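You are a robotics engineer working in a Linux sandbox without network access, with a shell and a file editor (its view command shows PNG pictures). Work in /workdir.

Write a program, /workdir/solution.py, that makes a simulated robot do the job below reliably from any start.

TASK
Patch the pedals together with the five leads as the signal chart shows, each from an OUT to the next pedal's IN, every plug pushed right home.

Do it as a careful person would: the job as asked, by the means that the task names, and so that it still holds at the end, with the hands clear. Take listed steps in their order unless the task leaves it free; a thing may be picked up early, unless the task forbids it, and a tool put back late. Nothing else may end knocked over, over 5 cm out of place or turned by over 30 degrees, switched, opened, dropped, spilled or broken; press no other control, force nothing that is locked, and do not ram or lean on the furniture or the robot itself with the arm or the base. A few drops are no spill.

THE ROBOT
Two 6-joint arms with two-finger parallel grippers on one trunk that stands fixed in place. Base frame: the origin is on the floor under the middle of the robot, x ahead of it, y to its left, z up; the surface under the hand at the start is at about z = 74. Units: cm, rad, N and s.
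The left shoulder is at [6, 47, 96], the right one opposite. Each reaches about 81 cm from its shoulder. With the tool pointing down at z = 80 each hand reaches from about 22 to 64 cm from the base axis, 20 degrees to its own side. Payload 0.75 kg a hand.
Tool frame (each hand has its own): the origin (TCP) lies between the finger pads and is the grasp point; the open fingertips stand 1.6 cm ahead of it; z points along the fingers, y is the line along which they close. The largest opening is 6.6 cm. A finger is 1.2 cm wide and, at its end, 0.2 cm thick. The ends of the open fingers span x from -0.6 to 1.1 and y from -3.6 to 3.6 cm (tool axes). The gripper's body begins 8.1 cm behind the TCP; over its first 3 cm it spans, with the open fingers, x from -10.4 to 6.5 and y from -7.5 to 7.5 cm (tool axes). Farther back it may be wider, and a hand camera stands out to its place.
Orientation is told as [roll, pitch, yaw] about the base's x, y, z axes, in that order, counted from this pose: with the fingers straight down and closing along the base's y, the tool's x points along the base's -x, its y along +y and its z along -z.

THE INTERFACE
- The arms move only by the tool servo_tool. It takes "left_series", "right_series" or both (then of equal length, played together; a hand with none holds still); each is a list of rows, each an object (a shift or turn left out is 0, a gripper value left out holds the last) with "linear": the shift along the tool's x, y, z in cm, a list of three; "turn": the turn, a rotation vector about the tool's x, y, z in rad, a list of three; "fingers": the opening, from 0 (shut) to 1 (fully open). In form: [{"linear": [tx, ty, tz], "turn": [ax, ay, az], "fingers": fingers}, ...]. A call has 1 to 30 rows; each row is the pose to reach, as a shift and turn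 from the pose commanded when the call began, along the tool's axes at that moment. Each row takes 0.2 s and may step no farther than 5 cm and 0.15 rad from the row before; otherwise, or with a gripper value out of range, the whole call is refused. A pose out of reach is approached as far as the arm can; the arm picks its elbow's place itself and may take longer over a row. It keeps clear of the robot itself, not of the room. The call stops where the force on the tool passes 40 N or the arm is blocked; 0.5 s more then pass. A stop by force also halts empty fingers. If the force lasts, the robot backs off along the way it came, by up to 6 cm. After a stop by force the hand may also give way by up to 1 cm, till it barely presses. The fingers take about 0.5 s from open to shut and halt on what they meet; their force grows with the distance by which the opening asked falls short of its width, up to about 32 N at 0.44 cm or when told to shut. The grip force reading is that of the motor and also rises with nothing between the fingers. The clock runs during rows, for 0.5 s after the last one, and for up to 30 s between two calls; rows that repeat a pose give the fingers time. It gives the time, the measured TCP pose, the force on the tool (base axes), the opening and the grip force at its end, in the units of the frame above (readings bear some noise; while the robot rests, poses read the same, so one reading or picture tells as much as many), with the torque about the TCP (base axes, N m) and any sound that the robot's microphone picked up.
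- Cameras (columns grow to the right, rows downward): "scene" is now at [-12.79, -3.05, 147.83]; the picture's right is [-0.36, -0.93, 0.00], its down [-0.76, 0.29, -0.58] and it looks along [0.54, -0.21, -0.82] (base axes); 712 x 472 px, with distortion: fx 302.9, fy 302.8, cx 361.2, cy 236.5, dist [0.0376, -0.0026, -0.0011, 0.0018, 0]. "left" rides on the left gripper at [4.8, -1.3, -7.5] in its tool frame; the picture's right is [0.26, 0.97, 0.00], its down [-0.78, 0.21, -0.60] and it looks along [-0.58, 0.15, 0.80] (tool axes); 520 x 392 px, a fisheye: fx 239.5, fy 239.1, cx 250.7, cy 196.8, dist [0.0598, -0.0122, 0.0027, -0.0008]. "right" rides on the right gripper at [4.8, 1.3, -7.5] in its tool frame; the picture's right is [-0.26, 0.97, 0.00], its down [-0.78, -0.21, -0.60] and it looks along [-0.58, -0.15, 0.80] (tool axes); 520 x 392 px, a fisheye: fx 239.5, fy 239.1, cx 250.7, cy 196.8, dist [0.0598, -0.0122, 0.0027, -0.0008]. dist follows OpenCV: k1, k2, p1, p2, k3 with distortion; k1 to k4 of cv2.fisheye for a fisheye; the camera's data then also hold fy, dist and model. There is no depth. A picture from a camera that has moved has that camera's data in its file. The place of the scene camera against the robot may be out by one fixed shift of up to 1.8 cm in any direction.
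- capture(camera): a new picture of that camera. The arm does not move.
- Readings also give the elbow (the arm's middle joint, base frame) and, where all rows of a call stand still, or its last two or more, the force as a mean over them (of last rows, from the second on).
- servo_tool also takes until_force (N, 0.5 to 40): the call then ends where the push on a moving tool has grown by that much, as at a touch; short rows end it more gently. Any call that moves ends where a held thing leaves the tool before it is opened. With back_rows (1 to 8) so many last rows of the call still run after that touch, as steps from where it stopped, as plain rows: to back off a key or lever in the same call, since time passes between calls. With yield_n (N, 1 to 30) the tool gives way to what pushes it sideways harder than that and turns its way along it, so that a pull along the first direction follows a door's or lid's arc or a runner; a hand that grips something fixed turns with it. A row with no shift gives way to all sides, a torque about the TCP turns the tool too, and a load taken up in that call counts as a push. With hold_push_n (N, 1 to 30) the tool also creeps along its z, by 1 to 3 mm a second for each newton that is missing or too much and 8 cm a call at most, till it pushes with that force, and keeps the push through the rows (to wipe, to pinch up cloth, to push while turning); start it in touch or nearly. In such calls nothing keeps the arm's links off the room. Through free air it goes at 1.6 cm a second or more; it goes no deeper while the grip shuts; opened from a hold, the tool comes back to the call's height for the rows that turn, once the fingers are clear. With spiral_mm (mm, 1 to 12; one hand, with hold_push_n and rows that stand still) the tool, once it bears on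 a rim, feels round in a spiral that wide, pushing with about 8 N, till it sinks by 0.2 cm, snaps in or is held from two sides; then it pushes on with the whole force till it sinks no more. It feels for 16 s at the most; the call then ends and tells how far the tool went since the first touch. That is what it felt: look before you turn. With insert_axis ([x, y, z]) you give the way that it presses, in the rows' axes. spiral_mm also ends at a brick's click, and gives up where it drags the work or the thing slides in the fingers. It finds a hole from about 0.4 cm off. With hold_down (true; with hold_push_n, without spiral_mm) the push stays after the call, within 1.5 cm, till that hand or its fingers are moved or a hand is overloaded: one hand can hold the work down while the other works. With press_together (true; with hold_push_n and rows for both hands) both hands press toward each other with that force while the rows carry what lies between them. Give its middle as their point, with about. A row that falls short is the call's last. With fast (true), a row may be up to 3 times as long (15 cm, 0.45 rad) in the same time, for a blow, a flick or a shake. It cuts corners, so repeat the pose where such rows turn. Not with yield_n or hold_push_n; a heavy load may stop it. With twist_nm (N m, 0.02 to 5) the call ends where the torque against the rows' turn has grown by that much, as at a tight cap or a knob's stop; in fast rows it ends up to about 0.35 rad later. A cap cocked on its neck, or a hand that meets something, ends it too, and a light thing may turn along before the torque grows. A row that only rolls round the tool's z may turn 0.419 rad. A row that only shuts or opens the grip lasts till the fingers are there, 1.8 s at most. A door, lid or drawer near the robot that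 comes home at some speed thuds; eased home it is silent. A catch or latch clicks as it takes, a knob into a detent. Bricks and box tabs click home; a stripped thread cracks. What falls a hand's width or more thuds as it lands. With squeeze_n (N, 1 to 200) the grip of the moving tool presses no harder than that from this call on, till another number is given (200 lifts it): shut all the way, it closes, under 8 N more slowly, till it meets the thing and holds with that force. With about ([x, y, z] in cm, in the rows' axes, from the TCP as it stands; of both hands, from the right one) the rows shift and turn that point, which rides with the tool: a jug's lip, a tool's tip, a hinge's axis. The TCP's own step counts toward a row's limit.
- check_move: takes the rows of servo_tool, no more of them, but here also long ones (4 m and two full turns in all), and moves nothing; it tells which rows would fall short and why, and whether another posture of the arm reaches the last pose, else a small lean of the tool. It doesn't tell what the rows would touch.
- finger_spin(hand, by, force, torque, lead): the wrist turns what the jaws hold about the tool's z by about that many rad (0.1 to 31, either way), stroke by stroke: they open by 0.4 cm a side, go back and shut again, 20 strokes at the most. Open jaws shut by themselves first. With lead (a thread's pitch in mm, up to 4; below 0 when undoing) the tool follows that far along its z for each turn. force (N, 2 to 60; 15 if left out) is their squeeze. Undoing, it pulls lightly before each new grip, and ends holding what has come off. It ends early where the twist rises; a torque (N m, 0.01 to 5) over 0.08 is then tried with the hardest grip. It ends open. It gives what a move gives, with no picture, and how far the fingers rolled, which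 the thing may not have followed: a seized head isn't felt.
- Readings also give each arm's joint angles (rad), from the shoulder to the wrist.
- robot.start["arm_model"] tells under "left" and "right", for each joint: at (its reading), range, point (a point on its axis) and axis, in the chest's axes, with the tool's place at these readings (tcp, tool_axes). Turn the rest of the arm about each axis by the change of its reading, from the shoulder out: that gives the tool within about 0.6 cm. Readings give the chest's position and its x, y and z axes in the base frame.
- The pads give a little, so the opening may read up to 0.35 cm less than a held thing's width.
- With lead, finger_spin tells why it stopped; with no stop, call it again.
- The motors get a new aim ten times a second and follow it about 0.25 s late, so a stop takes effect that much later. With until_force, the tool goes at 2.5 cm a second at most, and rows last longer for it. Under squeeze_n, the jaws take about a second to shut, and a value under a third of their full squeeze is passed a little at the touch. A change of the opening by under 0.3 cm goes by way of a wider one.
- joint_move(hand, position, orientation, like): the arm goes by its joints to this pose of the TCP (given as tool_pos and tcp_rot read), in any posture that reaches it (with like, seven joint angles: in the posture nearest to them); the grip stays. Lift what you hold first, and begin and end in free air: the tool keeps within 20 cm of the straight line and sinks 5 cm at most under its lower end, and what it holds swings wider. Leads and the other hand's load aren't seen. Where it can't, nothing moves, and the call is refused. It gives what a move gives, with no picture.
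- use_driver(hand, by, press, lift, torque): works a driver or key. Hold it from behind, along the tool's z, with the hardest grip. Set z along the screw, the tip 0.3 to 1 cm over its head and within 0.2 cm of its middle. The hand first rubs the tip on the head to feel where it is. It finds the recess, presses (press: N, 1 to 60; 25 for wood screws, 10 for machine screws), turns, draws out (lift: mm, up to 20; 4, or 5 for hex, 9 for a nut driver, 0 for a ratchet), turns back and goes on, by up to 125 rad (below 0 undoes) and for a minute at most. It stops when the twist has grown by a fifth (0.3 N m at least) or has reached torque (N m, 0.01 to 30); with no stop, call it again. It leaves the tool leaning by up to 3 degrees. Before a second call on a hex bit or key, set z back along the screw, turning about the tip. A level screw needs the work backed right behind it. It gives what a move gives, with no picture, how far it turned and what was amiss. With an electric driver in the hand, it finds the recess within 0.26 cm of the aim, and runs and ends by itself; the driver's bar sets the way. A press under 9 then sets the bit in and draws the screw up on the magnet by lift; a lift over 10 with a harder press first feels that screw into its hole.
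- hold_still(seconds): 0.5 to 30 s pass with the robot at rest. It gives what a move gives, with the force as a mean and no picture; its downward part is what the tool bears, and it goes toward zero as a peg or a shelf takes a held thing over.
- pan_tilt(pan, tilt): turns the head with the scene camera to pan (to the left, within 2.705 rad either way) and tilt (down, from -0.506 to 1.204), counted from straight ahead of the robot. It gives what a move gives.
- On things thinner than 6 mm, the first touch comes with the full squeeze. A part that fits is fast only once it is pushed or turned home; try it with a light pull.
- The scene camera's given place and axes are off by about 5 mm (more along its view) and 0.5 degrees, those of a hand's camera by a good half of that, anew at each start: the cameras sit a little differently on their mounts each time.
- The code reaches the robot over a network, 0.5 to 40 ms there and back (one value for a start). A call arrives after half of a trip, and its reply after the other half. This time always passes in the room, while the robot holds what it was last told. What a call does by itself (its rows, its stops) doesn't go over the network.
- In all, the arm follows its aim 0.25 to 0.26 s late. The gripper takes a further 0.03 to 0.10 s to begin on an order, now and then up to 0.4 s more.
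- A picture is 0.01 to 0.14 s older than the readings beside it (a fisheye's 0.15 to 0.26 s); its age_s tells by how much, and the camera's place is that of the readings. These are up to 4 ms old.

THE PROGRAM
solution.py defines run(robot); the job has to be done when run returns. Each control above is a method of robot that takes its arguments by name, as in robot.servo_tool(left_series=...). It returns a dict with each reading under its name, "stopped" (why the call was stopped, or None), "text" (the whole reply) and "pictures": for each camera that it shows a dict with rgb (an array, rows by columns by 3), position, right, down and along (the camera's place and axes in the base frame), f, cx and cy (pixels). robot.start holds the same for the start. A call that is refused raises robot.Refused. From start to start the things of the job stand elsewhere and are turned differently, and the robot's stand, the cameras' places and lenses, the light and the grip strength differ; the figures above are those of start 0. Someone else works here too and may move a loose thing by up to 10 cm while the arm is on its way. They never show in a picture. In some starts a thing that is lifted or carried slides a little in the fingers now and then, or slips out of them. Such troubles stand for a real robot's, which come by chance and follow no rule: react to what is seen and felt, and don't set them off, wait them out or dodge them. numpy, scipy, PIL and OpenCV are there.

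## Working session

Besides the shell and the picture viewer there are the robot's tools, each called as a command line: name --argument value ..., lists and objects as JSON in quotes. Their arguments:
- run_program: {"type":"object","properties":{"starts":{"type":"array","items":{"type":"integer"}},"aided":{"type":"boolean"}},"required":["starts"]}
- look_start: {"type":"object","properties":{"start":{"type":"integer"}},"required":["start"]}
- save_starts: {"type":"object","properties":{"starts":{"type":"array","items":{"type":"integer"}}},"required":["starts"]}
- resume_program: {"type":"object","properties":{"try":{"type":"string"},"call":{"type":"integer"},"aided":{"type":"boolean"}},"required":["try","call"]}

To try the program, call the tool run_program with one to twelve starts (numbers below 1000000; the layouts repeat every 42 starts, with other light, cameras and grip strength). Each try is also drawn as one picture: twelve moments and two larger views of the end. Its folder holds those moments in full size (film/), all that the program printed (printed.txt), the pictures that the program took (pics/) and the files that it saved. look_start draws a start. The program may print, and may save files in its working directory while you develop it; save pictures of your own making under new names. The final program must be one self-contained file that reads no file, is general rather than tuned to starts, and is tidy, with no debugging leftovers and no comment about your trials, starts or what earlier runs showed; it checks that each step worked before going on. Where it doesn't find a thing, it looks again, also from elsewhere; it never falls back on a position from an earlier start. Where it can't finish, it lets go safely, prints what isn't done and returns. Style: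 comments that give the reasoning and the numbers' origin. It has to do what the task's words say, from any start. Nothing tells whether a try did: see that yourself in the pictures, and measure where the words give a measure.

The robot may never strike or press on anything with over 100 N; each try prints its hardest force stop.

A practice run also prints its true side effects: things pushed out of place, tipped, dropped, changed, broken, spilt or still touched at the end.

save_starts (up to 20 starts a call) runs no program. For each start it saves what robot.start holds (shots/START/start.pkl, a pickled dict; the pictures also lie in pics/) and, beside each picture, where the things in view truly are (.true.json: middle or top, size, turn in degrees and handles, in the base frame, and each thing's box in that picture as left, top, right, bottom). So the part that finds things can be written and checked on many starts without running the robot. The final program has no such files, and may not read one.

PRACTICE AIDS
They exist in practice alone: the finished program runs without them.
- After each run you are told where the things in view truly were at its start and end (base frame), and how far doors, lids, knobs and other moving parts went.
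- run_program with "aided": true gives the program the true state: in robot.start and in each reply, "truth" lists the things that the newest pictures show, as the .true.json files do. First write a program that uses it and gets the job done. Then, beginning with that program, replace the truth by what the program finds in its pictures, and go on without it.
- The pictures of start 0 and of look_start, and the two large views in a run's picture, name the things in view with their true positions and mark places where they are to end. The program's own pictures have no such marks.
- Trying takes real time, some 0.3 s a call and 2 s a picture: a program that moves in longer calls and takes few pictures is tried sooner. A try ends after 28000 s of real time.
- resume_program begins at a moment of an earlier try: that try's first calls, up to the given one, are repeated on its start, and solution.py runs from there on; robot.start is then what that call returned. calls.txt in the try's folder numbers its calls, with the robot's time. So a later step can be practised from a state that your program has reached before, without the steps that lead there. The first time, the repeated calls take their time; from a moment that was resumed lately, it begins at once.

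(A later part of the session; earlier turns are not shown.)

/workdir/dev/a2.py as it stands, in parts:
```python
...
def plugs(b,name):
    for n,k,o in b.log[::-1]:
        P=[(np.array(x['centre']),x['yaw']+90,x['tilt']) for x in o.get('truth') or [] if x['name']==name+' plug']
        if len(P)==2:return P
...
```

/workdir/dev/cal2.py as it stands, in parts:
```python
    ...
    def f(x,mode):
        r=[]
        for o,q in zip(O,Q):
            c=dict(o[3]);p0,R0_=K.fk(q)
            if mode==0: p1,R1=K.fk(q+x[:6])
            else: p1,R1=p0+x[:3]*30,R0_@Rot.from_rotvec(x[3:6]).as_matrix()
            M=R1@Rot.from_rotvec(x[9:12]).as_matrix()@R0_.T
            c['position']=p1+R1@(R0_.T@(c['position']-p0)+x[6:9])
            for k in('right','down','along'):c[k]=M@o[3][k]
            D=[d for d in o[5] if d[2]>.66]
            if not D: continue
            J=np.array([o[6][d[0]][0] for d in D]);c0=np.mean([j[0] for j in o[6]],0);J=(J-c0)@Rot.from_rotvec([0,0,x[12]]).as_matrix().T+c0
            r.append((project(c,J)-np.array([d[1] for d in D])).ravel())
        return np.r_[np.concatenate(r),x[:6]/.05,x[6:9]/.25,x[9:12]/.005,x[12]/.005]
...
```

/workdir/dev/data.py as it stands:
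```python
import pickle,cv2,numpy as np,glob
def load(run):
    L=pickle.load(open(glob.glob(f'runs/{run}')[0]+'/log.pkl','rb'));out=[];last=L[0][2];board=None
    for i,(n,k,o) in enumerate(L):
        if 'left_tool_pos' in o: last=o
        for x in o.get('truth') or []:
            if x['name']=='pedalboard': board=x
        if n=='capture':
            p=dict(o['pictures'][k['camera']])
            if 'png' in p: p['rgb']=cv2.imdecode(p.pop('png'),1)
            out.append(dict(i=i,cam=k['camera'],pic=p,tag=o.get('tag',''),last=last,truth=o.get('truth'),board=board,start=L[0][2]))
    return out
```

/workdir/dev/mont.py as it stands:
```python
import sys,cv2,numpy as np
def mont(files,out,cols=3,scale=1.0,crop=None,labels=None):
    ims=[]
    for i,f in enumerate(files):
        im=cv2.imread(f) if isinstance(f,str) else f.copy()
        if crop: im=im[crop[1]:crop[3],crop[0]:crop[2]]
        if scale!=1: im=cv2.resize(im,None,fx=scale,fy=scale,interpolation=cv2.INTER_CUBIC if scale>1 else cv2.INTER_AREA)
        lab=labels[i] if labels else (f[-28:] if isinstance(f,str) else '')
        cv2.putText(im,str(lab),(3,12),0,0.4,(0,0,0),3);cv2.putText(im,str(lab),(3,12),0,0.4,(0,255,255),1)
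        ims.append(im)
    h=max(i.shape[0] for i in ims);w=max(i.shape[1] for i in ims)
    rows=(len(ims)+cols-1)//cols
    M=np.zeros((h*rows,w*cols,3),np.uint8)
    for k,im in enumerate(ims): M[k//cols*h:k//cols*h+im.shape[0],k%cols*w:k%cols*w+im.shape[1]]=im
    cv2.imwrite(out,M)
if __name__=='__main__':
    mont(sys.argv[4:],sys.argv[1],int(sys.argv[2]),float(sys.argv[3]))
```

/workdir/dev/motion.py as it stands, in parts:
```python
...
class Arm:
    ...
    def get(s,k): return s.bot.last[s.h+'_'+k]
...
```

View /workdir/tmp/a.png

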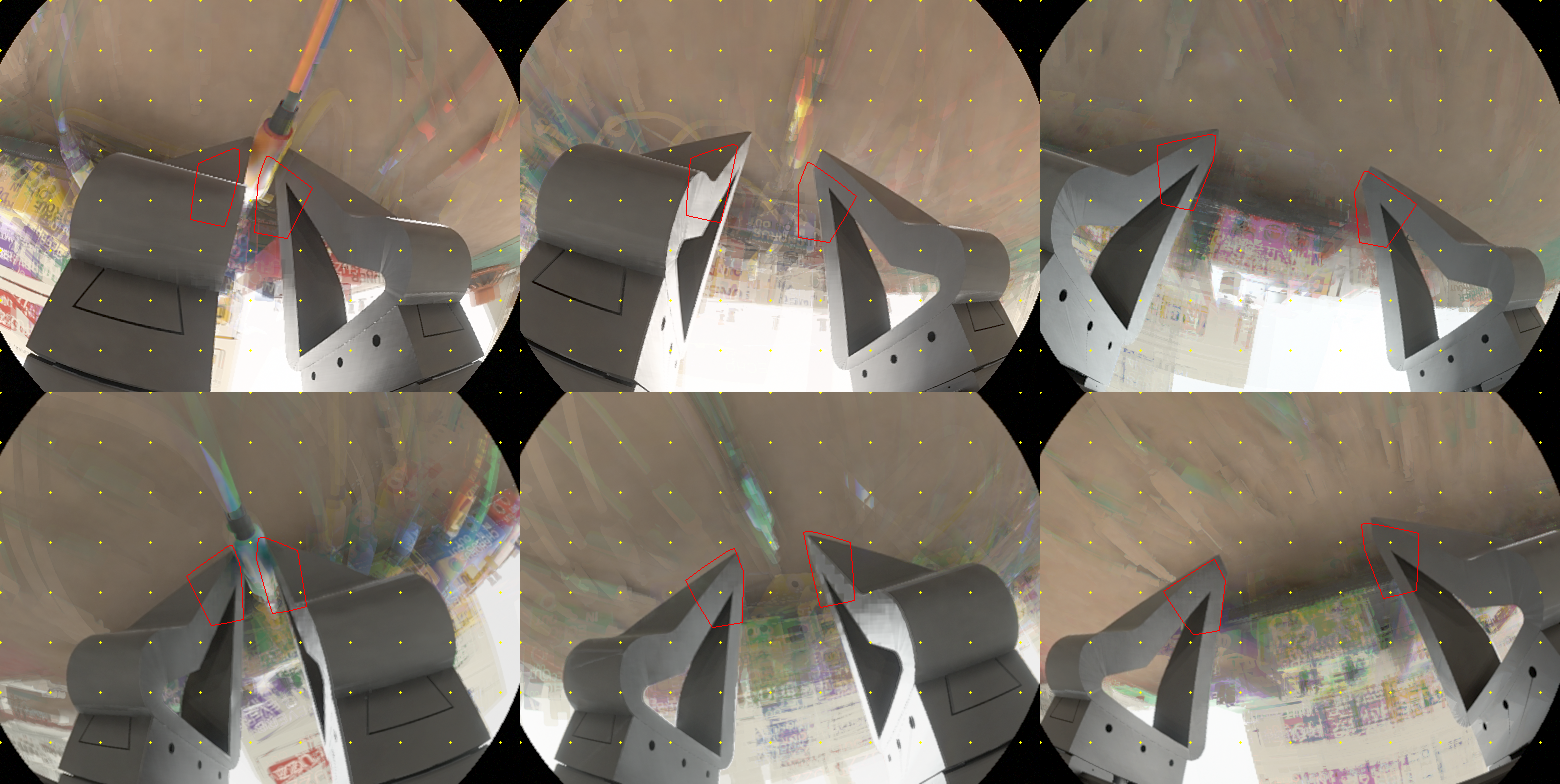

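```bash
mkdir -p /workdir/src && cd /workdir && cat > src/a_head.py <<'E'
"""Patch six pedals together with five leads, in the order that the signal chart shows.

The head camera reads the chart and finds the board and the plugs. Each arm is then calibrated on the
jacks, since its true pose is some degrees off its readings. Plug by plug: grip the barrel where it
lies (the table sets it level), line it up with the jack in the hand's camera, push till it snaps home,
let go and check it. Units are cm, rad and N; names that end in _deg are degrees.
"""
import itertools

import cv2
import numpy as np
from scipy.optimize import least_squares, linear_sum_assignment
from scipy.spatial.transform import Rotation

UP = np.array([0., 0., 1.])
TABLE_Z = 74.

# The plug, along its axis from its middle: 7 long, of which 3 go into the jack.
PLUG_RADIUS = .65
TIP = 3.5
HOME_DEPTH = 3.

# The board: six pedals in a row, with IN on the left and OUT on the right of the face toward the robot.
PEDAL_PITCH = 9.2
JACK_SIDE = 1.8
JACK_HEIGHT = 4.6
BOARD_DEPTH = 11.8
BOARD_LENGTH = 57.

# Paints in middling light. Only their ratios count, so that exposure and colour cast drop out.
WOOD, METAL, RUBBER = (77, 61, 47), (160, 158, 150), (32, 31, 30)
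LEADS = {'red': (150, 50, 45), 'yellow': (180, 147, 42), 'blue': (49, 79, 138),
         'white': (183, 179, 166), 'green': (49, 111, 63)}
PEDALS = {'TUNER': (125, 120, 102), 'FUZZ': (122, 34, 26), 'CHORUS': (31, 59, 94),
          'DRIVE': (132, 95, 12), 'REVERB': (66, 44, 80), 'ECHO': (34, 72, 40)}
RING, HOLE = (88, 79, 69), (26, 24, 20)


class Trouble(Exception):
    """A step did not work; the text tells what was seen or felt."""


# ---------------------------------------------------------------- geometry

def turned(vector):
    return cv2.Rodrigues(np.asarray(vector, float))[0]


def turn_of(matrix):
    return Rotation.from_matrix(matrix).as_rotvec()


def ahead(heading):
    """The level unit vector at this heading (or one for each of several headings)."""
    return np.stack([np.cos(heading), np.sin(heading), 0 * np.asarray(heading)], -1)


def leftward(heading):
    return ahead(np.asarray(heading) + np.pi / 2)


def wrapped(angle):
    return (angle + np.pi) % (2 * np.pi) - np.pi


def span(low, high, step):
    """Evenly spaced values from low to high, about one step apart."""
    return np.linspace(low, high, int(round((high - low) / step)) + 1)


def grid(*axes):
    return np.array(list(itertools.product(*axes)), float)

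E
cat > src/b_vision.py <<'E'

# ---------------------------------------------------------------- pictures and template matching

def tint(rgb):
    """Red against green, blue against yellow, and brightness, all as logarithms.

    Light then only adds a constant. Brightness gets less weight, as shadows and glare upset it, and
    the 8 levels added keep the grain of dark pixels down.
    """
    r, g, b = np.moveaxis(np.log(np.asarray(rgb, np.float32) + 8), -1, 0)
    return np.stack([r - g, b - (r + g) / 2, .2 * (r + g + b)], -1)


class View:
    """A picture with its camera's pose. The fourth channel is 1 where the room can be seen."""

    def __init__(self, picture):
        self.lens = picture
        self.eye = np.array(picture['position'], float)
        self.axes = np.array([picture['right'], picture['down'], picture['along']], float).T
        self.image = np.dstack([tint(picture['rgb']), np.ones(picture['rgb'].shape[:2], np.float32)])

    def project(self, points, eye=None, axes=None):
        eye, axes = (self.eye, self.axes) if eye is None else (eye, axes)
        x, y, z = np.moveaxis((points - eye) @ axes, -1, 0)
        k = self.lens['dist']
        if self.lens['model'] == 'fisheye':
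            radius = np.hypot(x, y) + 1e-9
            angle = np.arctan2(radius, z)
            a2 = angle * angle
            scale = angle * (1 + a2 * (k[0] + a2 * (k[1] + a2 * (k[2] + a2 * k[3])))) / radius
            x, y = x * scale, y * scale
        else:
            x, y = x / np.maximum(z, 1), y / np.maximum(z, 1)
            r2 = x * x + y * y
            scale = 1 + r2 * (k[0] + r2 * (k[1] + r2 * k[4]))
            x, y = (x * scale + 2 * k[2] * x * y + k[3] * (r2 + 2 * x * x),
                    y * scale + 2 * k[3] * x * y + k[2] * (r2 + 2 * y * y))
        return np.stack([x * self.lens['f'] + self.lens['cx'], y * self.lens['fy'] + self.lens['cy']], -1)

    def sample(self, points):
        """The picture at a two-dimensional array of points of the room."""
        return cv2.remap(self.image, self.project(points).astype(np.float32), None, cv2.INTER_LINEAR)

    def hide(self, corners):
        """Leave the convex body with these corners out of all matching. Its edges bend in the picture."""
        share = np.linspace(0, 1, 6)[:, None, None, None]
        edges = share * corners[:, None] + (1 - share) * corners[None]
        outline = cv2.convexHull(np.rint(self.project(edges.reshape(-1, 3))).astype(np.int32))
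        self.image[cv2.fillConvexPoly(np.zeros(self.image.shape[:2], np.uint8), outline, 1) > 0, 3] = 0


def likeness(seen, template, weight=1.):
    """Correlation (at most 1) of each row of samples with the template, over what can be seen.

    The floors under the variances make faint or mostly hidden matches score low.
    """
    weight = np.broadcast_to(weight, template.shape[:1]).astype(np.float32)
    w = seen[..., 3] * weight / weight.sum()
    share = w.sum(1, keepdims=True) + 1e-6
    weighted = seen[..., :3] * w[..., None]
    sum_seen, sum_template = weighted.sum(1), w @ template
    both = weighted.reshape(len(w), -1) @ template.ravel() - (sum_seen * sum_template / share).sum(1)
    spread = np.einsum('mnc,mnc->m', weighted, seen[..., :3]) - (sum_seen ** 2 / share).sum(1)
    own = w @ (template ** 2).sum(1) - (sum_template ** 2 / share).sum(1)
    return both / np.sqrt((spread + .004) * (own + .1 * template.var(0).sum()))


def climb(score, starts, steps, halvings=3):
    """The best of some starting poses, bettered by a pattern search: (pose, its score)."""
    starts = np.atleast_2d(starts)
    values = np.concatenate([score(part) for part in np.array_split(starts, len(starts) // 500 + 1)])
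    best, value = starts[values.argmax()], values.max()
    pattern = grid(*[(0, -step, step) if step else (0,) for step in steps])
    for _ in range(4 * halvings):
        values = score(best + pattern)
        best, value = best + pattern[values.argmax()], values.max()
        if values.argmax() == 0:
            pattern, halvings = pattern / 2, halvings - 1
            if not halvings:
                break
    return best, float(value)


def laid(poses, points):
    """Points given as (ahead, left, up), put down at each of the poses (x, y, z, heading)."""
    poses = np.atleast_2d(poses)
    frames = np.stack([ahead(poses[:, 3]), leftward(poses[:, 3]), np.tile(UP, (len(poses), 1))], 1)
    return poses[:, None, :3] + points @ frames


def coarsened(fine, factor):
    """A finely drawn array, averaged over blocks as a camera's pixels do, as a list of samples."""
    rows, columns = fine.shape[0] // factor, fine.shape[1] // factor
    blocks = fine[:rows * factor, :columns * factor].reshape(rows, factor, columns, factor, -1)
    return blocks.mean((1, 3)).reshape(rows * columns, -1).astype(np.float32)


def cells(low, high, step, factor=3):
    """The middles of fine cells that fill low to high, factor of them to a step."""
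    count = int(round((high - low) / step)) * factor
    return low + (np.arange(count) + .5) * (high - low) / count


def paint_map(tints, paint, ground):
    """How much each pixel is of this paint rather than of the ground, from 0 to 1."""
    wanted, seen = tint(paint) - tint(WOOD), tints[..., :3] - ground
    weights = np.array([1, 1, 1.5 if np.hypot(*tint(paint)[:2]) < .25 else .1], np.float32)
    wanted, seen = wanted * weights, seen * weights
    along = seen @ wanted / (wanted @ wanted)
    aside = np.linalg.norm(seen - along[..., None] * wanted, axis=-1) / np.linalg.norm(wanted)
    return np.clip(1.5 * along - 3 * aside, 0, 1)


# ---------------------------------------------------------------- plugs

def plug_template(eye, pose, lead, step):
    """Sample points on the level plane through a plug's axis, and the tints that the eye sees there."""
    parts = ((.5, TIP, .32, METAL), (-.1, .5, PLUG_RADIUS, METAL), (-3.5, -.1, PLUG_RADIUS, LEADS[lead]),
             (-4.5, -3.5, .42, RUBBER), (-7, -4.5, .23, LEADS[lead]))
    along, aside = np.meshgrid(cells(-5.2, 4., step), cells(-1.25, 1.25, step))
    offset = eye - pose[:3]
    eye_along, eye_aside = offset @ ahead(pose[3]), offset @ leftward(pose[3])
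    drawn = np.tile(np.float32(WOOD), along.shape + (1,))
    for height in span(-.6, .6, .1):
        at = along + (eye_along - along) * height / offset[2]
        radius = np.hypot(aside + (eye_aside - aside) * height / offset[2], height)
        for back, front, limit, paint in parts:
            drawn[(at > back) & (at <= front) & (radius < limit)] = paint
    return coarsened(np.dstack([along, aside, 0 * along]), 3), tint(coarsened(drawn, 3))


def match_plug(view, lead, pose, reach, swing, step, fine):
    """The plug of this lead within reach and swing of the pose: (pose, score)."""
    points, template = plug_template(view.eye, pose, lead, step)
    shifts = span(-reach, reach, .4)
    starts = pose + grid(shifts, shifts, [0], span(-swing, swing, .15))
    pose, _ = climb(lambda poses: likeness(view.sample(laid(poses, points)), template),
                    starts, (.2, .2, 0, .06), 2)
    points, template = plug_template(view.eye, pose, lead, fine)
    return climb(lambda poses: likeness(view.sample(laid(poses, points)), template), pose, (.1, .1, 0, .03))


def find_plugs(view, lead, low, high, count=2):
    """Likely plugs of a lead on the table between two corners, best first, as (pose, score)."""
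    step = .25
    x, y = np.meshgrid(span(low[0], high[0], step), span(low[1], high[1], step))
    seen = view.sample(np.dstack([x, y, np.full(x.shape, TABLE_Z + PLUG_RADIUS)]))
    # The table's own tint varies with the light, so it is taken from the 8 cm around each place.
    levels = np.clip((seen[::2, ::2, :3] - tint(WOOD)) * 80 + 128, 0, 255).astype(np.uint8)
    ground = cv2.resize((cv2.medianBlur(levels, 17) - np.float32(128)) / 80 + tint(WOOD), x.shape[::-1])
    paint = paint_map(seen, LEADS[lead], ground) * seen[..., 3]
    blobs = cv2.GaussianBlur(paint, None, 2.5) - cv2.GaussianBlur(paint, None, 8)
    found = []
    for _ in range(count + 4):
        peak = np.unravel_index(blobs.argmax(), blobs.shape)
        if blobs[peak] < .08:
            break
        blobs[np.hypot(x - x[peak], y - y[peak]) < 1.8] = 0
        # The blob is the barrel, whose middle lies 1.8 behind the plug's.
        headings = span(-np.pi, np.pi, .17)[1:]
        barrel = np.array([x[peak], y[peak], TABLE_Z + PLUG_RADIUS])
        points, template = plug_template(barrel + 100 * UP, np.r_[barrel, 0], lead, .35)
        starts = np.vstack([np.c_[barrel + a * ahead(headings) + b * leftward(headings), headings]
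                            for a, b in grid(span(.4, 3.2, .7), (-.35, 0, .35))])
        pose, _ = climb(lambda poses: likeness(view.sample(laid(poses, points)), template),
                        starts, (.2, .2, 0, .08), 1)
        found.append(match_plug(view, lead, pose, 0, 0, .3, .2))
    found.sort(key=lambda match: -match[1])
    kept = []
    for pose, score in found:
        barrel = pose[:3] - 1.8 * ahead(pose[3])
        if all(np.linalg.norm(barrel - other[:3] + 1.8 * ahead(other[3])) > 1.2 for other, _ in kept):
            kept.append((pose, score))
    return kept


# ---------------------------------------------------------------- the board and the chart

class Board:
    """The row of pedals. Its pose is that of the middle of the line of jacks, facing into them.

    Jack 2k is the IN and jack 2k + 1 the OUT of the k-th pedal from the left.
    """

    def __init__(self, pose, pedals):
        self.pose, self.pedals = np.array(pose, float), pedals

    @staticmethod
    def offset(jack):
        return (2.5 - jack // 2) * PEDAL_PITCH + JACK_SIDE * (1 - 2 * (jack % 2))

    def jack(self, jack):
        return self.pose[:3] + self.offset(jack) * leftward(self.pose[3])

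    def local(self, points):
        """Points as (past the jacks, to the left, above them)."""
        return (points - self.pose[:3]) @ np.array([ahead(self.pose[3]), leftward(self.pose[3]), UP]).T

    def corners(self, margin=0.):
        half = BOARD_LENGTH / 2 + margin
        box = grid((-margin, BOARD_DEPTH + margin), (-half, half), (-JACK_HEIGHT, 3.2))
        return laid(self.pose, box)[0]

    def name(self, jack):
        return f"{self.pedals[jack // 2]} {('IN', 'OUT')[jack % 2]}"


def match_board(view, board, reach):
    """The board near its last pose, as the head camera sees its pedals' faces and tops: (board, score)."""
    points, paints = [], []
    outline = [(.2, b, b > -.9) for b in span(-2.1, 2.7, .6)] + [(a, 3.1, True) for a in span(1, 10, 1.5)]
    for (depth, height, painted), aside in itertools.product(outline, span(-27.6, 27.6, .4)):
        pedal = int(np.clip(3 - aside / PEDAL_PITCH, 0, 5))
        inside = abs(aside - (2.5 - pedal) * PEDAL_PITCH) < 3.4
        points.append((depth, aside, height))
        paints.append(PEDALS[board.pedals[pedal]] if painted and inside else RUBBER)
    points, template = np.array(points), tint(paints)
    shifts = span(-reach, reach, 1.5)
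    pose, score = climb(lambda poses: likeness(view.sample(laid(poses, points)), template),
                        board.pose + grid(shifts, shifts, [0], span(-reach, reach, 2) * .03), (.5, .5, 0, .016), 4)
    return Board(pose, board.pedals), score


def find_board(view):
    """Search the table for six painted tops in a row, and tell the pedals by their paint: (board, score)."""
    step, best = .46, (-np.inf,)
    pitch = round(PEDAL_PITCH / step)
    along, aside = np.meshgrid(span(-22, 22, step), np.arange(130, -131, -1) * step, indexing='ij')
    for heading in span(-.4, .4, .05):
        origin = np.array([52, 0, TABLE_Z + JACK_HEIGHT, heading])
        points = np.dstack([along, aside, np.full(along.shape, 3.1)])
        seen = view.sample(laid(origin, points.reshape(-1, 3)).reshape(points.shape))
        ground = np.median(seen[:along.shape[0] // 3, 60:-60, :3], (0, 1))
        fits = []
        for paint in PEDALS.values():
            painted = paint_map(seen, paint, ground) * seen[..., 3]
            top = cv2.blur(painted, (13, 28))
            fits.append(top - np.maximum(np.roll(top, pitch, 1), np.roll(top, -pitch, 1)) * .7)
        slots = np.stack([np.array(fits)[..., k * pitch:along.shape[1] - (5 - k) * pitch] for k in range(6)])
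        total = slots.max(1).sum(0) + slots.max(0).sum(0)
        row, column = np.unravel_index(total.argmax(), total.shape)
        if total[row, column] > best[0]:
            middle = laid(origin, np.array([[along[row, 0] - 4, aside[0, column] - 2.5 * PEDAL_PITCH, 0]]))
            best = total[row, column], np.r_[middle[0, 0], heading], slots[..., row, column]
    order = linear_sum_assignment(-best[2])[1]
    return match_board(view, Board(best[1], [list(PEDALS)[k] for k in order]), 3)


def read_chart(view, board):
    """The pedals in the chart's order, or None if it can't be made out.

    The chart stands behind the board. It has two rows of three boxes, to be read like text, each in
    its pedal's paint; the white pedal's box is bare paper, so it is the one left over.
    """
    view.hide(board.corners(.5))
    step = .4
    height, aside = np.meshgrid(span(30, -8, step), span(38, -38, step), indexing='ij')
    points = np.dstack([np.full(height.shape, 23.), aside, height])
    seen = view.sample(laid(board.pose, points.reshape(-1, 3)).reshape(points.shape))
    ground = tint(PEDALS['TUNER'])
    paper = (np.linalg.norm(seen[..., :2] - ground[:2], axis=-1) < .2) * seen[..., 3]
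    boxes = {}
    for name, paint in PEDALS.items():
        wanted = (tint(paint) - ground)[:2]
        if not wanted.any():
            continue
        along = (seen[..., :2] - ground[:2]) @ wanted / (wanted @ wanted)
        off = np.linalg.norm(seen[..., :2] - ground[:2] - along[..., None] * wanted, axis=-1)
        painted = np.clip(2 * along - 5 * off / np.linalg.norm(wanted), 0, 1) * seen[..., 3]
        # A box is about 11 by 8 and has paper around it, unlike a bench top of the same paint.
        fit = cv2.blur(painted, (25, 17)) - 1.5 * cv2.blur(painted, (55, 41))
        fit *= cv2.blur(paper.astype(np.float32), (55, 41)) > .25
        peak = np.unravel_index(fit.argmax(), fit.shape)
        if fit[peak] < .15:
            return None
        boxes[name] = np.array([-height[peak], -aside[peak]])
    places = np.array(list(boxes.values()))
    size = np.ptp(places, axis=0)
    places = (places - places.min(0)) / np.maximum(size, 1) * (1, 2)
    slots = (np.rint(places) @ (3, 1)).astype(int).tolist()
    if len(set(slots)) < 5 or np.abs(places - np.rint(places)).max() > .35 or size[0] < 6:
        return None
    bare = next(name for name in PEDALS if name not in boxes)
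    return [dict(zip(slots, boxes)).get(slot, bare) for slot in range(6)]

E
cat > dev/lib.py <<'E'
import glob,sys,pickle,json,time
sys.path.insert(0,'/workdir/dev')
for f in sorted(glob.glob('/workdir/src/*.py')): exec(compile(open(f).read(),f,'exec'))
from mont import mont
from data import load
np.set_printoptions(linewidth=220,suppress=True,precision=2)
def true_board(T):
    pb=next((x for x in T if x['name']=='pedalboard'),None)
    if pb is None: return None
    a=np.radians(pb['yaw']+90);c=np.array(pb['centre'])-6*ahead(a);return np.r_[c[:2],78.6,a]
def true_plugs(T,lead): return [np.r_[x['centre'],np.radians(x['yaw']+90)] for x in T if x['name']==lead+' plug']
def shot(s,c):
    st=pickle.load(open(f'/workdir/shots/{s}/start.pkl','rb'))
    return st['pictures'][c],json.load(open(glob.glob(f'/workdir/shots/{s}/pics/*{c}.true.json')[0]))['things'],st
E
cat > tmp/t.py <<'E'
import sys;sys.path.insert(0,'dev')
from lib import *
for s in range(44):
    p,T,st=shot(s,'scene');t=time.time();v=View(p);b,sc=find_board(v);t1=time.time()-t;tb=true_board(T);e=b.pose-tb
    v.hide(b.corners(.5));res=[];worst=0;lo=1;fa=0
    for lead in LEADS:
        F=find_plugs(v,lead,(18,-58),(72,62));TP=true_plugs(T,lead);ok=[]
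        for pose,score in F:
            d=[(np.linalg.norm(pose[:2]-q[:2]-e[:2]),abs(wrapped(pose[3]-q[3]))) for q in TP];d=min(d)
            if d[0]<1.6 and d[1]<.3: ok.append(score);worst=max(worst,d[1])
            elif score>fa: fa=score;fl=lead
        if len(ok)<2:res.append(lead)
        lo=min([lo]+ok)
    print(s,'%.2f'%sc,e[:2],'%.1f'%np.degrees(e[3]),''.join(n[0] for n in b.pedals),'| miss',res,'low %.2f false %.2f %s ang %.0f'%(lo,fa,fl,np.degrees(worst)),'t %.1f %.1f'%(t1,time.time()-t-t1))
for run in('007_start0','007_start8','007_start13','007_start35','012_start0','012_start35'):
    for d in load(run):
        if d['cam']=='scene':
            v=View(d['pic']);b,sc=find_board(v);print(run,'%.2f'%sc,read_chart(v,b));break
E
python3 tmp/t.py
```

```text
0 0.75 [-1.42  1.52] -0.1 TFCDRE | miss [] low 0.66 false 0.59 yellow ang 4 t 0.8 2.6
1 0.75 [-0.08 -0.23] -1.0 TFCDRE | miss [] low 0.61 false 0.58 red ang 6 t 0.7 2.6
2 0.78 [-1.11 -0.8 ] 0.2 TFCDRE | miss [] low 0.64 false 0.61 white ang 3 t 0.7 2.8
3 0.75 [-0.83 -0.09] -0.1 TFCDRE | miss [] low 0.61 false 0.58 blue ang 5 t 0.8 2.7
4 0.76 [ 0.6  -1.88] 1.3 TFCDRE | miss ['red'] low 0.59 false 0.57 blue ang 5 t 0.7 2.7
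5 0.75 [1.56 0.35] 0.1 TFCDRE | miss [] low 0.55 false 0.57 yellow ang 7 t 0.7 2.7
6 0.59 [-0.39 -1.77] -0.9 TFCDRE | miss [] low 0.66 false 0.57 blue ang 3 t 0.7 2.9
7 0.77 [-0.   -1.22] 0.1 TFCDRE | miss [] low 0.60 false 0.57 yellow ang 3 t 0.7 2.7
8 0.75 [-0.39  0.97] -1.1 TFCDRE | miss ['red'] low 0.58 false 0.63 white ang 4 t 0.8 2.7
9 0.74 [-0.37  0.52] 0.2 TFCDRE | miss [] low 0.60 false 0.62 blue ang 5 t 0.7 2.8
10 0.75 [ 0.3  -0.66] -0.8 TFCDRE | miss [] low 0.57 false 0.58 blue ang 5 t 0.8 2.9
11 0.68 [-0.53  0.75] -0.1 TFCDRE | miss [] low 0.62 false 0.59 yellow ang 7 t 0.8 2.7
12 0.77 [ 1.65 -0.79] -0.9 TFCDRE | miss [] low 0.62 false 0.59 blue ang 3 t 0.8 2.8
13 0.79 [-0.49 -0.18] 0.8 TFCDRE | miss [] low 0.59 false 0.59 blue ang 4 t 0.8 2.8
14 0.76 [0.82 0.34] 0.3 TFCDRE | miss [] low 0.61 false 0.62 red ang 5 t 0.7 2.8
15 0.73 [-1.18  1.34] 0.6 TFCDRE | miss [] low 0.58 false 0.58 white ang 6 t 0.8 2.7
16 0.75 [0.35 1.52] -0.2 TFCDRE | miss [] low 0.56 false 0.51 red ang 4 t 0.8 2.8
17 0.73 [ 0.64 -0.23] -0.3 TFCDRE | miss [] low 0.59 false 0.57 red ang 6 t 0.7 2.7
18 0.80 [ 0.08 -1.25] -0.8 TFCDRE | miss [] low 0.64 false 0.56 blue ang 7 t 0.7 2.8
19 0.76 [0.81 0.78] 0.3 TFCDRE | miss [] low 0.60 false 0.58 white ang 4 t 0.8 2.8
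20 0.80 [-0.81 -1.68] 0.6 TFCDRE | miss ['white'] low 0.56 false 0.78 white ang 4 t 0.8 2.7
21 0.76 [-1.6  -0.59] -0.7 TFCDRE | miss [] low 0.60 false 0.61 white ang 4 t 0.8 2.7
22 0.78 [-0.42 -1.41] -0.2 TFCDRE | miss [] low 0.58 false 0.54 blue ang 5 t 0.7 2.7
23 0.77 [ 2.49 -0.16] 0.1 TFCDRE | miss [] low 0.60 false 0.63 white ang 3 t 0.8 2.7
24 0.75 [0.08 0.49] -0.3 TFCDRE | miss [] low 0.65 false 0.61 white ang 5 t 0.8 2.8
25 0.75 [-0.1  -0.82] 0.1 TFCDRE | miss [] low 0.57 false 0.56 yellow ang 4 t 0.7 2.8
26 0.77 [0.58 0.99] 0.2 TFCDRE | miss [] low 0.58 false 0.63 red ang 3 t 0.8 2.9
27 0.77 [ 0.63 -0.56] -0.4 TFCDRE | miss [] low 0.55 false 0.53 white ang 4 t 0.8 2.8
28 0.74 [0.81 0.2 ] -0.3 TFCDRE | miss [] low 0.53 false 0.62 white ang 6 t 0.8 2.8
29 0.74 [ 0.85 -0.53] 0.6 TFCDRE | miss [] low 0.57 false 0.60 blue ang 4 t 0.8 2.9
30 0.78 [ 0.41 -0.03] 0.7 TFCDRE | miss [] low 0.66 false 0.60 white ang 2 t 0.8 2.9
31 0.74 [ 0.7  -0.99] -0.0 TFCDRE | miss [] low 0.58 false 0.58 blue ang 7 t 0.8 2.8
32 0.75 [1.7 0.9] 0.4 TFCDRE | miss [] low 0.67 false 0.64 blue ang 6 t 0.8 2.8
33 0.77 [-0.48  1.02] -0.6 TFCDRE | miss [] low 0.71 false 0.63 yellow ang 2 t 0.8 2.8
34 0.78 [-0.36 -0.07] -0.4 TFCDRE | miss [] low 0.66 false 0.58 blue ang 3 t 0.8 2.9
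35 0.78 [1.35 0.64] 0.1 TFCDRE | miss [] low 0.55 false 0.55 red ang 4 t 0.7 2.7
36 0.79 [-1.22  0.55] -0.1 TFCDRE | miss [] low 0.62 false 0.62 white ang 6 t 0.8 2.7
37 0.75 [ 0.19 -0.82] -0.7 TFCDRE | miss [] low 0.62 false 0.58 white ang 6 t 0.8 2.7
38 0.74 [ 0.76 -1.13] -0.1 TFCDRE | miss [] low 0.60 false 0.55 red ang 4 t 0.8 2.7
39 0.76 [0.34 0.66] -0.5 TFCDRE | miss [] low 0.60 false 0.56 red ang 4 t 0.7 2.7
40 0.77 [ 3.22 -0.04] -0.9 TFCDRE | miss [] low 0.53 false 0.61 white ang 4 t 0.8 2.7
41 0.71 [-2.   -0.55] -0.4 TFCDRE | miss [] low 0.54 false 0.62 blue ang 5 t 0.7 2.7
42 0.74 [ 0.89 -0.72] 0.1 TFCDRE | miss [] low 0.62 false 0.58 red ang 5 t 0.8 2.8
43 0.74 [-0.36 -0.75] -0.6 TFCDRE | miss [] low 0.68 false 0.58 blue ang 4 t 0.8 2.7Traceback (most recent call last):
  File "/workdir/tmp/t.py", line 18, in <module>
    v=View(d['pic']);b,sc=find_board(v);print(run,'%.2f'%sc,read_chart(v,b));break
                                                            ~~~~~~~~~~^^^^^
  File "/workdir/src/b_vision.py", line 258, in read_chart
    height, aside = np.meshgrid(span(30, -8, step), span(38, -38, step), indexing='ij')
                                ~~~~^^^^^^^^^^^^^^
  File "/workdir/src/a_head.py", line 68, in span
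    return np.linspace(low, high, int(round((high - low) / step)) + 1)
           ~~~~~~~~~~~^^^^^^^^^^^^^^^^^^^^^^^^^^^^^^^^^^^^^^^^^^^^^^^^
    raise ValueError(
        f"Number of samples, {num}, must be non-negative."
    )
ValueError: Number of samples, -94, must be non-negative.
```

```bash
cd /workdir && sed -i 's/return np.linspace(low, high, int(round((high - low) \/ step)) + 1)/return np.linspace(low, high, int(round(abs(high - low) \/ step)) + 1)/' src/a_head.py && cat > tmp/t.py <<'E'
import sys;sys.path.insert(0,'dev')
from lib import *
def untint(f):
    A,B,V=np.moveaxis(f[...,:3],-1,0);g=(V*5-B-1.5*A)/3;r=g+A;b=B+(r+g)/2
    return np.clip(np.exp(np.stack([b,g,r],-1))-8,0,255)
acc={}
al,asd=np.meshgrid(np.arange(-7,6,.04),np.arange(-2,2,.04));PTS=np.dstack([al,asd,0*al])
def add(kind,v,lead,pose):
    f=v.sample(laid(pose,PTS.reshape(-1,3)).reshape(PTS.shape))[...,:3]
    f=f-np.median(f[abs(asd)>1.4],0)+tint(WOOD);acc.setdefault((lead,kind),[]).append(f)
for s in range(0,44,2):
    p,T,st=shot(s,'scene');v=View(p);b,sc=find_board(v);e=b.pose-true_board(T)
    for lead in LEADS:
        for q in true_plugs(T,lead):
            pose,sc=match_plug(v,lead,q+[e[0],e[1],0,0],1.2,.1,.3,.2);add(0,v,lead,pose)
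for run in('012_start0','012_start35'):
    for d in load(run):
        if d['tag'].startswith('low'):
            lead=d['tag'].split()[1];v=View(d['pic']);q=min(true_plugs(d['truth'],lead),key=lambda q:np.linalg.norm(q[:3]-d['last'][d['cam']+'_tool_pos']));q[2]=74.65
            pose,sc=match_plug(v,lead,q,1.6,.15,.25,.1);add(1,v,lead,pose);print('%s %.2f'%(lead[0],sc),end=' ')
ims=[(untint(np.mean(acc[l,k],0))*1.2).clip(0,255).astype(np.uint8) for k in(0,1) for l in LEADS]
for im in ims: im[::25,::25]=255
mont(ims,'tmp/a.png',5,labels=['']*10)
for l in LEADS:
  for k in(0,1):
    M=np.mean(acc[l,k],0);print('\n',l,k,*[untint(M[(abs(asd)<w)&(abs(al-a)<h)].mean(0))[::-1].round() for a,h,w in((-2.4,.5,.4),(-.8,.3,.4),(.2,.15,.4),(2,.8,.2),(-4,.2,.2))],end='')
E
python3 tmp/t.py
```

```text
y 0.64 y 0.65 b 0.38 b 0.84 r 0.62 r 0.61 w 0.81 w 0.81 g 0.74 g 0.82 y 0.73 y 0.68 b 0.80 b 0.77 r 0.69 r 0.64 w 0.86 w 0.79 g 0.70 g 0.70 
 red 0 [139.  60.  51.] [160.  72.  64.] [181. 128. 117.] [255. 255. 240.] [56. 35. 28.]
 red 1 [157.  59.  50.] [178.  95.  84.] [188. 147. 134.] [196. 187. 175.] [41. 34. 30.]
 yellow 0 [175. 142.  59.] [206. 168.  71.] [205. 181. 123.] [249. 243. 231.] [57. 44. 23.]
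 yellow 1 [169. 139.  49.] [188. 165.  84.] [191. 180. 141.] [186. 181. 175.] [40. 37. 32.]
 blue 0 [ 64.  86. 131.] [ 71.  94. 144.] [135. 147. 169.] [227. 220. 208.] [45. 45. 54.]
 blue 1 [ 65.  79. 106.] [ 98. 109. 130.] [117. 125. 138.] [159. 148. 132.] [47. 43. 37.]
 white 0 [203. 195. 177.] [217. 210. 191.] [214. 210. 198.] [209. 203. 193.] [49. 42. 34.]
 white 1 [171. 164. 149.] [187. 181. 169.] [193. 188. 178.] [142. 135. 126.] [36. 35. 32.]
 green 0 [ 54. 102.  62.] [ 60. 113.  70.] [128. 152. 128.] [199. 194. 187.] [31. 37. 24.]
 green 1 [ 56. 112.  67.] [ 79. 130.  89.] [110. 153. 118.] [168. 162. 158.] [37. 37. 34.]
```

View /workdir/tmp/a.png

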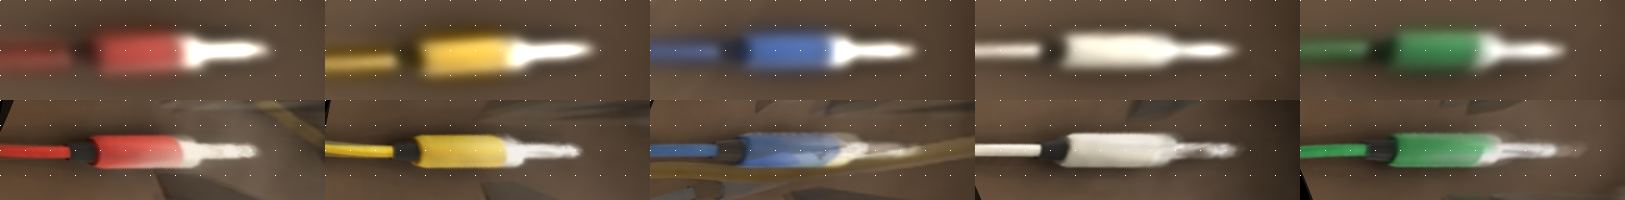

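```bash
cd /workdir && python3 - <<'E'
import re
p='src/b_vision.py';s=open(p).read()
s=s.replace('''def coarsened(fine, factor):
    """A finely drawn array, averaged over blocks as a camera's pixels do, as a list of samples."""
    rows, columns = fine.shape[0] // factor, fine.shape[1] // factor
    blocks = fine[:rows * factor, :columns * factor].reshape(rows, factor, columns, factor, -1)
    return blocks.mean((1, 3)).reshape(rows * columns, -1).astype(np.float32)


def cells(low, high, step, factor=3):
    """The middles of fine cells that fill low to high, factor of them to a step."""
    count = int(round((high - low) / step)) * factor
    return low + (np.arange(count) + .5) * (high - low) / count
''','''def cells(low, high, step):
    """Where to draw a template from low to high: three times as finely as it is sampled."""
    count = 3 * int(round((high - low) / step))
    return low + (np.arange(count) + .5) * (high - low) / count


def thinned(drawn):
    return drawn[1::3, 1::3].reshape(-1, drawn.shape[-1]).astype(np.float32)


def as_seen(drawn, pixel):
    """The tints of a drawing as a camera gives them: it blurs colour more than brightness.

    pixel is the size of one of the camera's pixels in cells of the drawing.
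    """
    tints = tint(cv2.GaussianBlur(drawn, None, max(.7 * pixel, 1), borderType=cv2.BORDER_REPLICATE))
    tints[..., :2] = cv2.GaussianBlur(tints, None, 1.2 * pixel, borderType=cv2.BORDER_REPLICATE)[..., :2]
    return thinned(tints)
''')
s=s.replace("return coarsened(np.dstack([along, aside, 0 * along]), 3), tint(coarsened(drawn, 3))","return thinned(np.dstack([along, aside, 0 * along])), as_seen(drawn, 3 * np.linalg.norm(offset) / 270 / step)")
s=s.replace("barrel + 100 * UP","barrel + np.linalg.norm(view.eye - barrel) * UP")
open(p,'w').write(s)
p='src/a_head.py';s=open(p).read()
s=s.replace("(160, 158, 150), (32, 31, 30)","(205, 200, 190), (36, 34, 32)").replace("'red': (150, 50, 45), 'yellow': (180, 147, 42), 'blue': (49, 79, 138)","'red': (160, 58, 50), 'yellow': (180, 147, 50), 'blue': (55, 84, 138)").replace("(183, 179, 166), 'green': (49, 111, 63)","(190, 185, 170), 'green': (54, 114, 68)")
open(p,'w').write(s)
E
cat > tmp/t.py <<'E'
import sys;sys.path.insert(0,'dev')
from lib import *
TP_=[];FP=[]
for s in range(44):
    p,T,st=shot(s,'scene');v=View(p);b,sc=find_board(v);tb=true_board(T);e=b.pose-tb
    v.hide(b.corners(.5));A=[(score,lead,pose) for lead in LEADS for pose,score in find_plugs(v,lead,(18,-58),(72,62))];A.sort(key=lambda x:-x[0]);K=[]
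    for score,lead,pose in A:
        if all(np.linalg.norm((pose[:3]-1.8*ahead(pose[3]))-(q[:3]-1.8*ahead(q[3])))>1.3 for _,_,q in K):K.append((score,lead,pose))
    n={l:0 for l in LEADS}
    for score,lead,pose in K:
        d=min((np.linalg.norm(pose[:2]-q[:2]-e[:2]),abs(wrapped(pose[3]-q[3]))) for q in true_plugs(T,lead))
        if d[0]<2.2 and d[1]<.3: TP_.append((round(score,2),s,lead));n[lead]+=1
        else: FP.append((round(score,2),s,lead,pose.round(1).tolist()))
    if min(n.values())<2:print(s,n)
print(sorted(TP_)[:14],np.median([t[0] for t in TP_]));print(*sorted(FP)[::-1][:12],sep='\n')
for run in('007_start0','007_start8','007_start13','007_start35','012_start0','012_start35'):
    for d in load(run):
        if d['cam']=='scene':
            v=View(d['pic']);b,sc=find_board(v);print(run,'%.2f'%sc,read_chart(v,b));break
E
python3 tmp/t.py
```

```text
4 {'red': 1, 'yellow': 2, 'blue': 2, 'white': 2, 'green': 2}
8 {'red': 1, 'yellow': 2, 'blue': 2, 'white': 2, 'green': 2}
20 {'red': 2, 'yellow': 2, 'blue': 2, 'white': 0, 'green': 2}
38 {'red': 2, 'yellow': 2, 'blue': 2, 'white': 1, 'green': 2}
[(0.65, 13, 'green'), (0.65, 31, 'white'), (0.68, 13, 'red'), (0.68, 13, 'red'), (0.7, 13, 'green'), (0.71, 20, 'red'), (0.71, 25, 'yellow'), (0.72, 15, 'yellow'), (0.72, 41, 'yellow'), (0.73, 1, 'yellow'), (0.73, 3, 'yellow'), (0.73, 10, 'yellow'), (0.73, 15, 'yellow'), (0.73, 35, 'yellow')] 0.84
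(0.81, 20, 'white', [42.3, -13.4, 74.6, -0.9])
(0.77, 20, 'white', [43.8, -9.8, 74.6, -0.3])
(0.75, 38, 'white', [41.8, -9.8, 74.6, 3.2])
(0.74, 11, 'red', [62.4, -44.8, 74.6, 3.1])
(0.73, 33, 'yellow', [67.9, 10.8, 74.6, 1.9])
(0.72, 33, 'yellow', [65.7, -1.1, 74.6, -1.6])
(0.72, 28, 'white', [65.7, 33.1, 74.6, 0.6])
(0.71, 36, 'yellow', [71.9, 2.4, 74.6, -1.5])
(0.71, 25, 'yellow', [69.6, 7.8, 74.6, 3.2])
(0.71, 15, 'white', [71.1, -25.5, 74.6, 1.9])
(0.71, 14, 'yellow', [69.3, 22.9, 74.6, -1.6])
(0.71, 13, 'white', [70.4, -32.6, 74.6, 1.9])
007_start0 0.77 ['TUNER', 'CHORUS', 'FUZZ', 'DRIVE', 'ECHO', 'REVERB']
007_start8 0.80 ['TUNER', 'CHORUS', 'FUZZ', 'DRIVE', 'ECHO', 'REVERB']
007_start13 0.80 ['TUNER', 'CHORUS', 'FUZZ', 'DRIVE', 'ECHO', 'REVERB']
007_start35 0.79 ['TUNER', 'CHORUS', 'FUZZ', 'DRIVE', 'ECHO', 'REVERB']
012_start0 0.77 ['TUNER', 'CHORUS', 'FUZZ', 'DRIVE', 'ECHO', 'REVERB']
012_start35 0.79 ['TUNER', 'CHORUS', 'FUZZ', 'DRIVE', 'ECHO', 'REVERB']
```

```bash
cd /workdir && cat > tmp/t.py <<'E'
import sys;sys.path.insert(0,'dev')
from lib import *
ims=[]
for s,lead in((4,'red'),(8,'red'),(20,'white'),(38,'white'),(13,'green'),(31,'white'),(36,'red'),(25,'red')):
    p,T,st=shot(s,'scene');v=View(p);TP=true_plugs(T,lead);c=np.mean(TP,0)[:3];print(s,[(x['centre'],x['yaw']+90,x['tilt']) for x in T if x['name']==lead+' plug'])
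    x,y=np.meshgrid(span(8,-12,.08),span(10,-10,.08),indexing='ij');P=np.dstack([x,y,0*x])+c
    im=cv2.remap(p['rgb'][...,::-1],v.project(P).astype(np.float32),None,cv2.INTER_CUBIC);im=(255*(im/255)**.7).astype(np.uint8)
    for pose,score in find_plugs(v,lead,c-14,c+14):
        a,b=[(int((10-(q-c)[1])/.08),int((8-(q-c)[0])/.08)) for q in(pose[:3]-3.5*ahead(pose[3]),pose[:3]+3.5*ahead(pose[3]))]
        cv2.arrowedLine(im,a,b,(255,0,255),1);cv2.putText(im,'%.2f'%score,b,0,.35,(0,255,255))
    ims.append(im)
mont(ims,'tmp/a.png',4,labels=['']*9)
E
python3 tmp/t.py
```

```text
4 [([36.4, 20.6, 74.6], 10.0, 90), ([37.3, 15.5, 74.6], 10.0, 90)]
8 [([58.2, 44.4, 74.6], 15.0, 90), ([59.6, 39.3, 74.6], 15.0, 90)]
20 [([44.1, -8.3, 74.7], 162.0, 92), ([42.5, -11.9, 74.7], 128.0, 88)]
38 [([43.3, -8.6, 74.6], 3.0, 90), ([43.5, -13.8, 74.6], 3.0, 90)]
13 [([25.2, -22.0, 74.6], -8.0, 90), ([24.5, -27.2, 74.6], -8.0, 90)]
31 [([34.8, 8.3, 74.6], 23.0, 90), ([36.9, 3.6, 74.6], 23.0, 90)]
36 [([24.5, 18.4, 74.6], 20.0, 90), ([26.3, 13.5, 74.6], 20.0, 90)]
25 [([32.9, 13.5, 74.6], 4.0, 90), ([33.1, 8.1, 74.7], 5.0, 88)]
```

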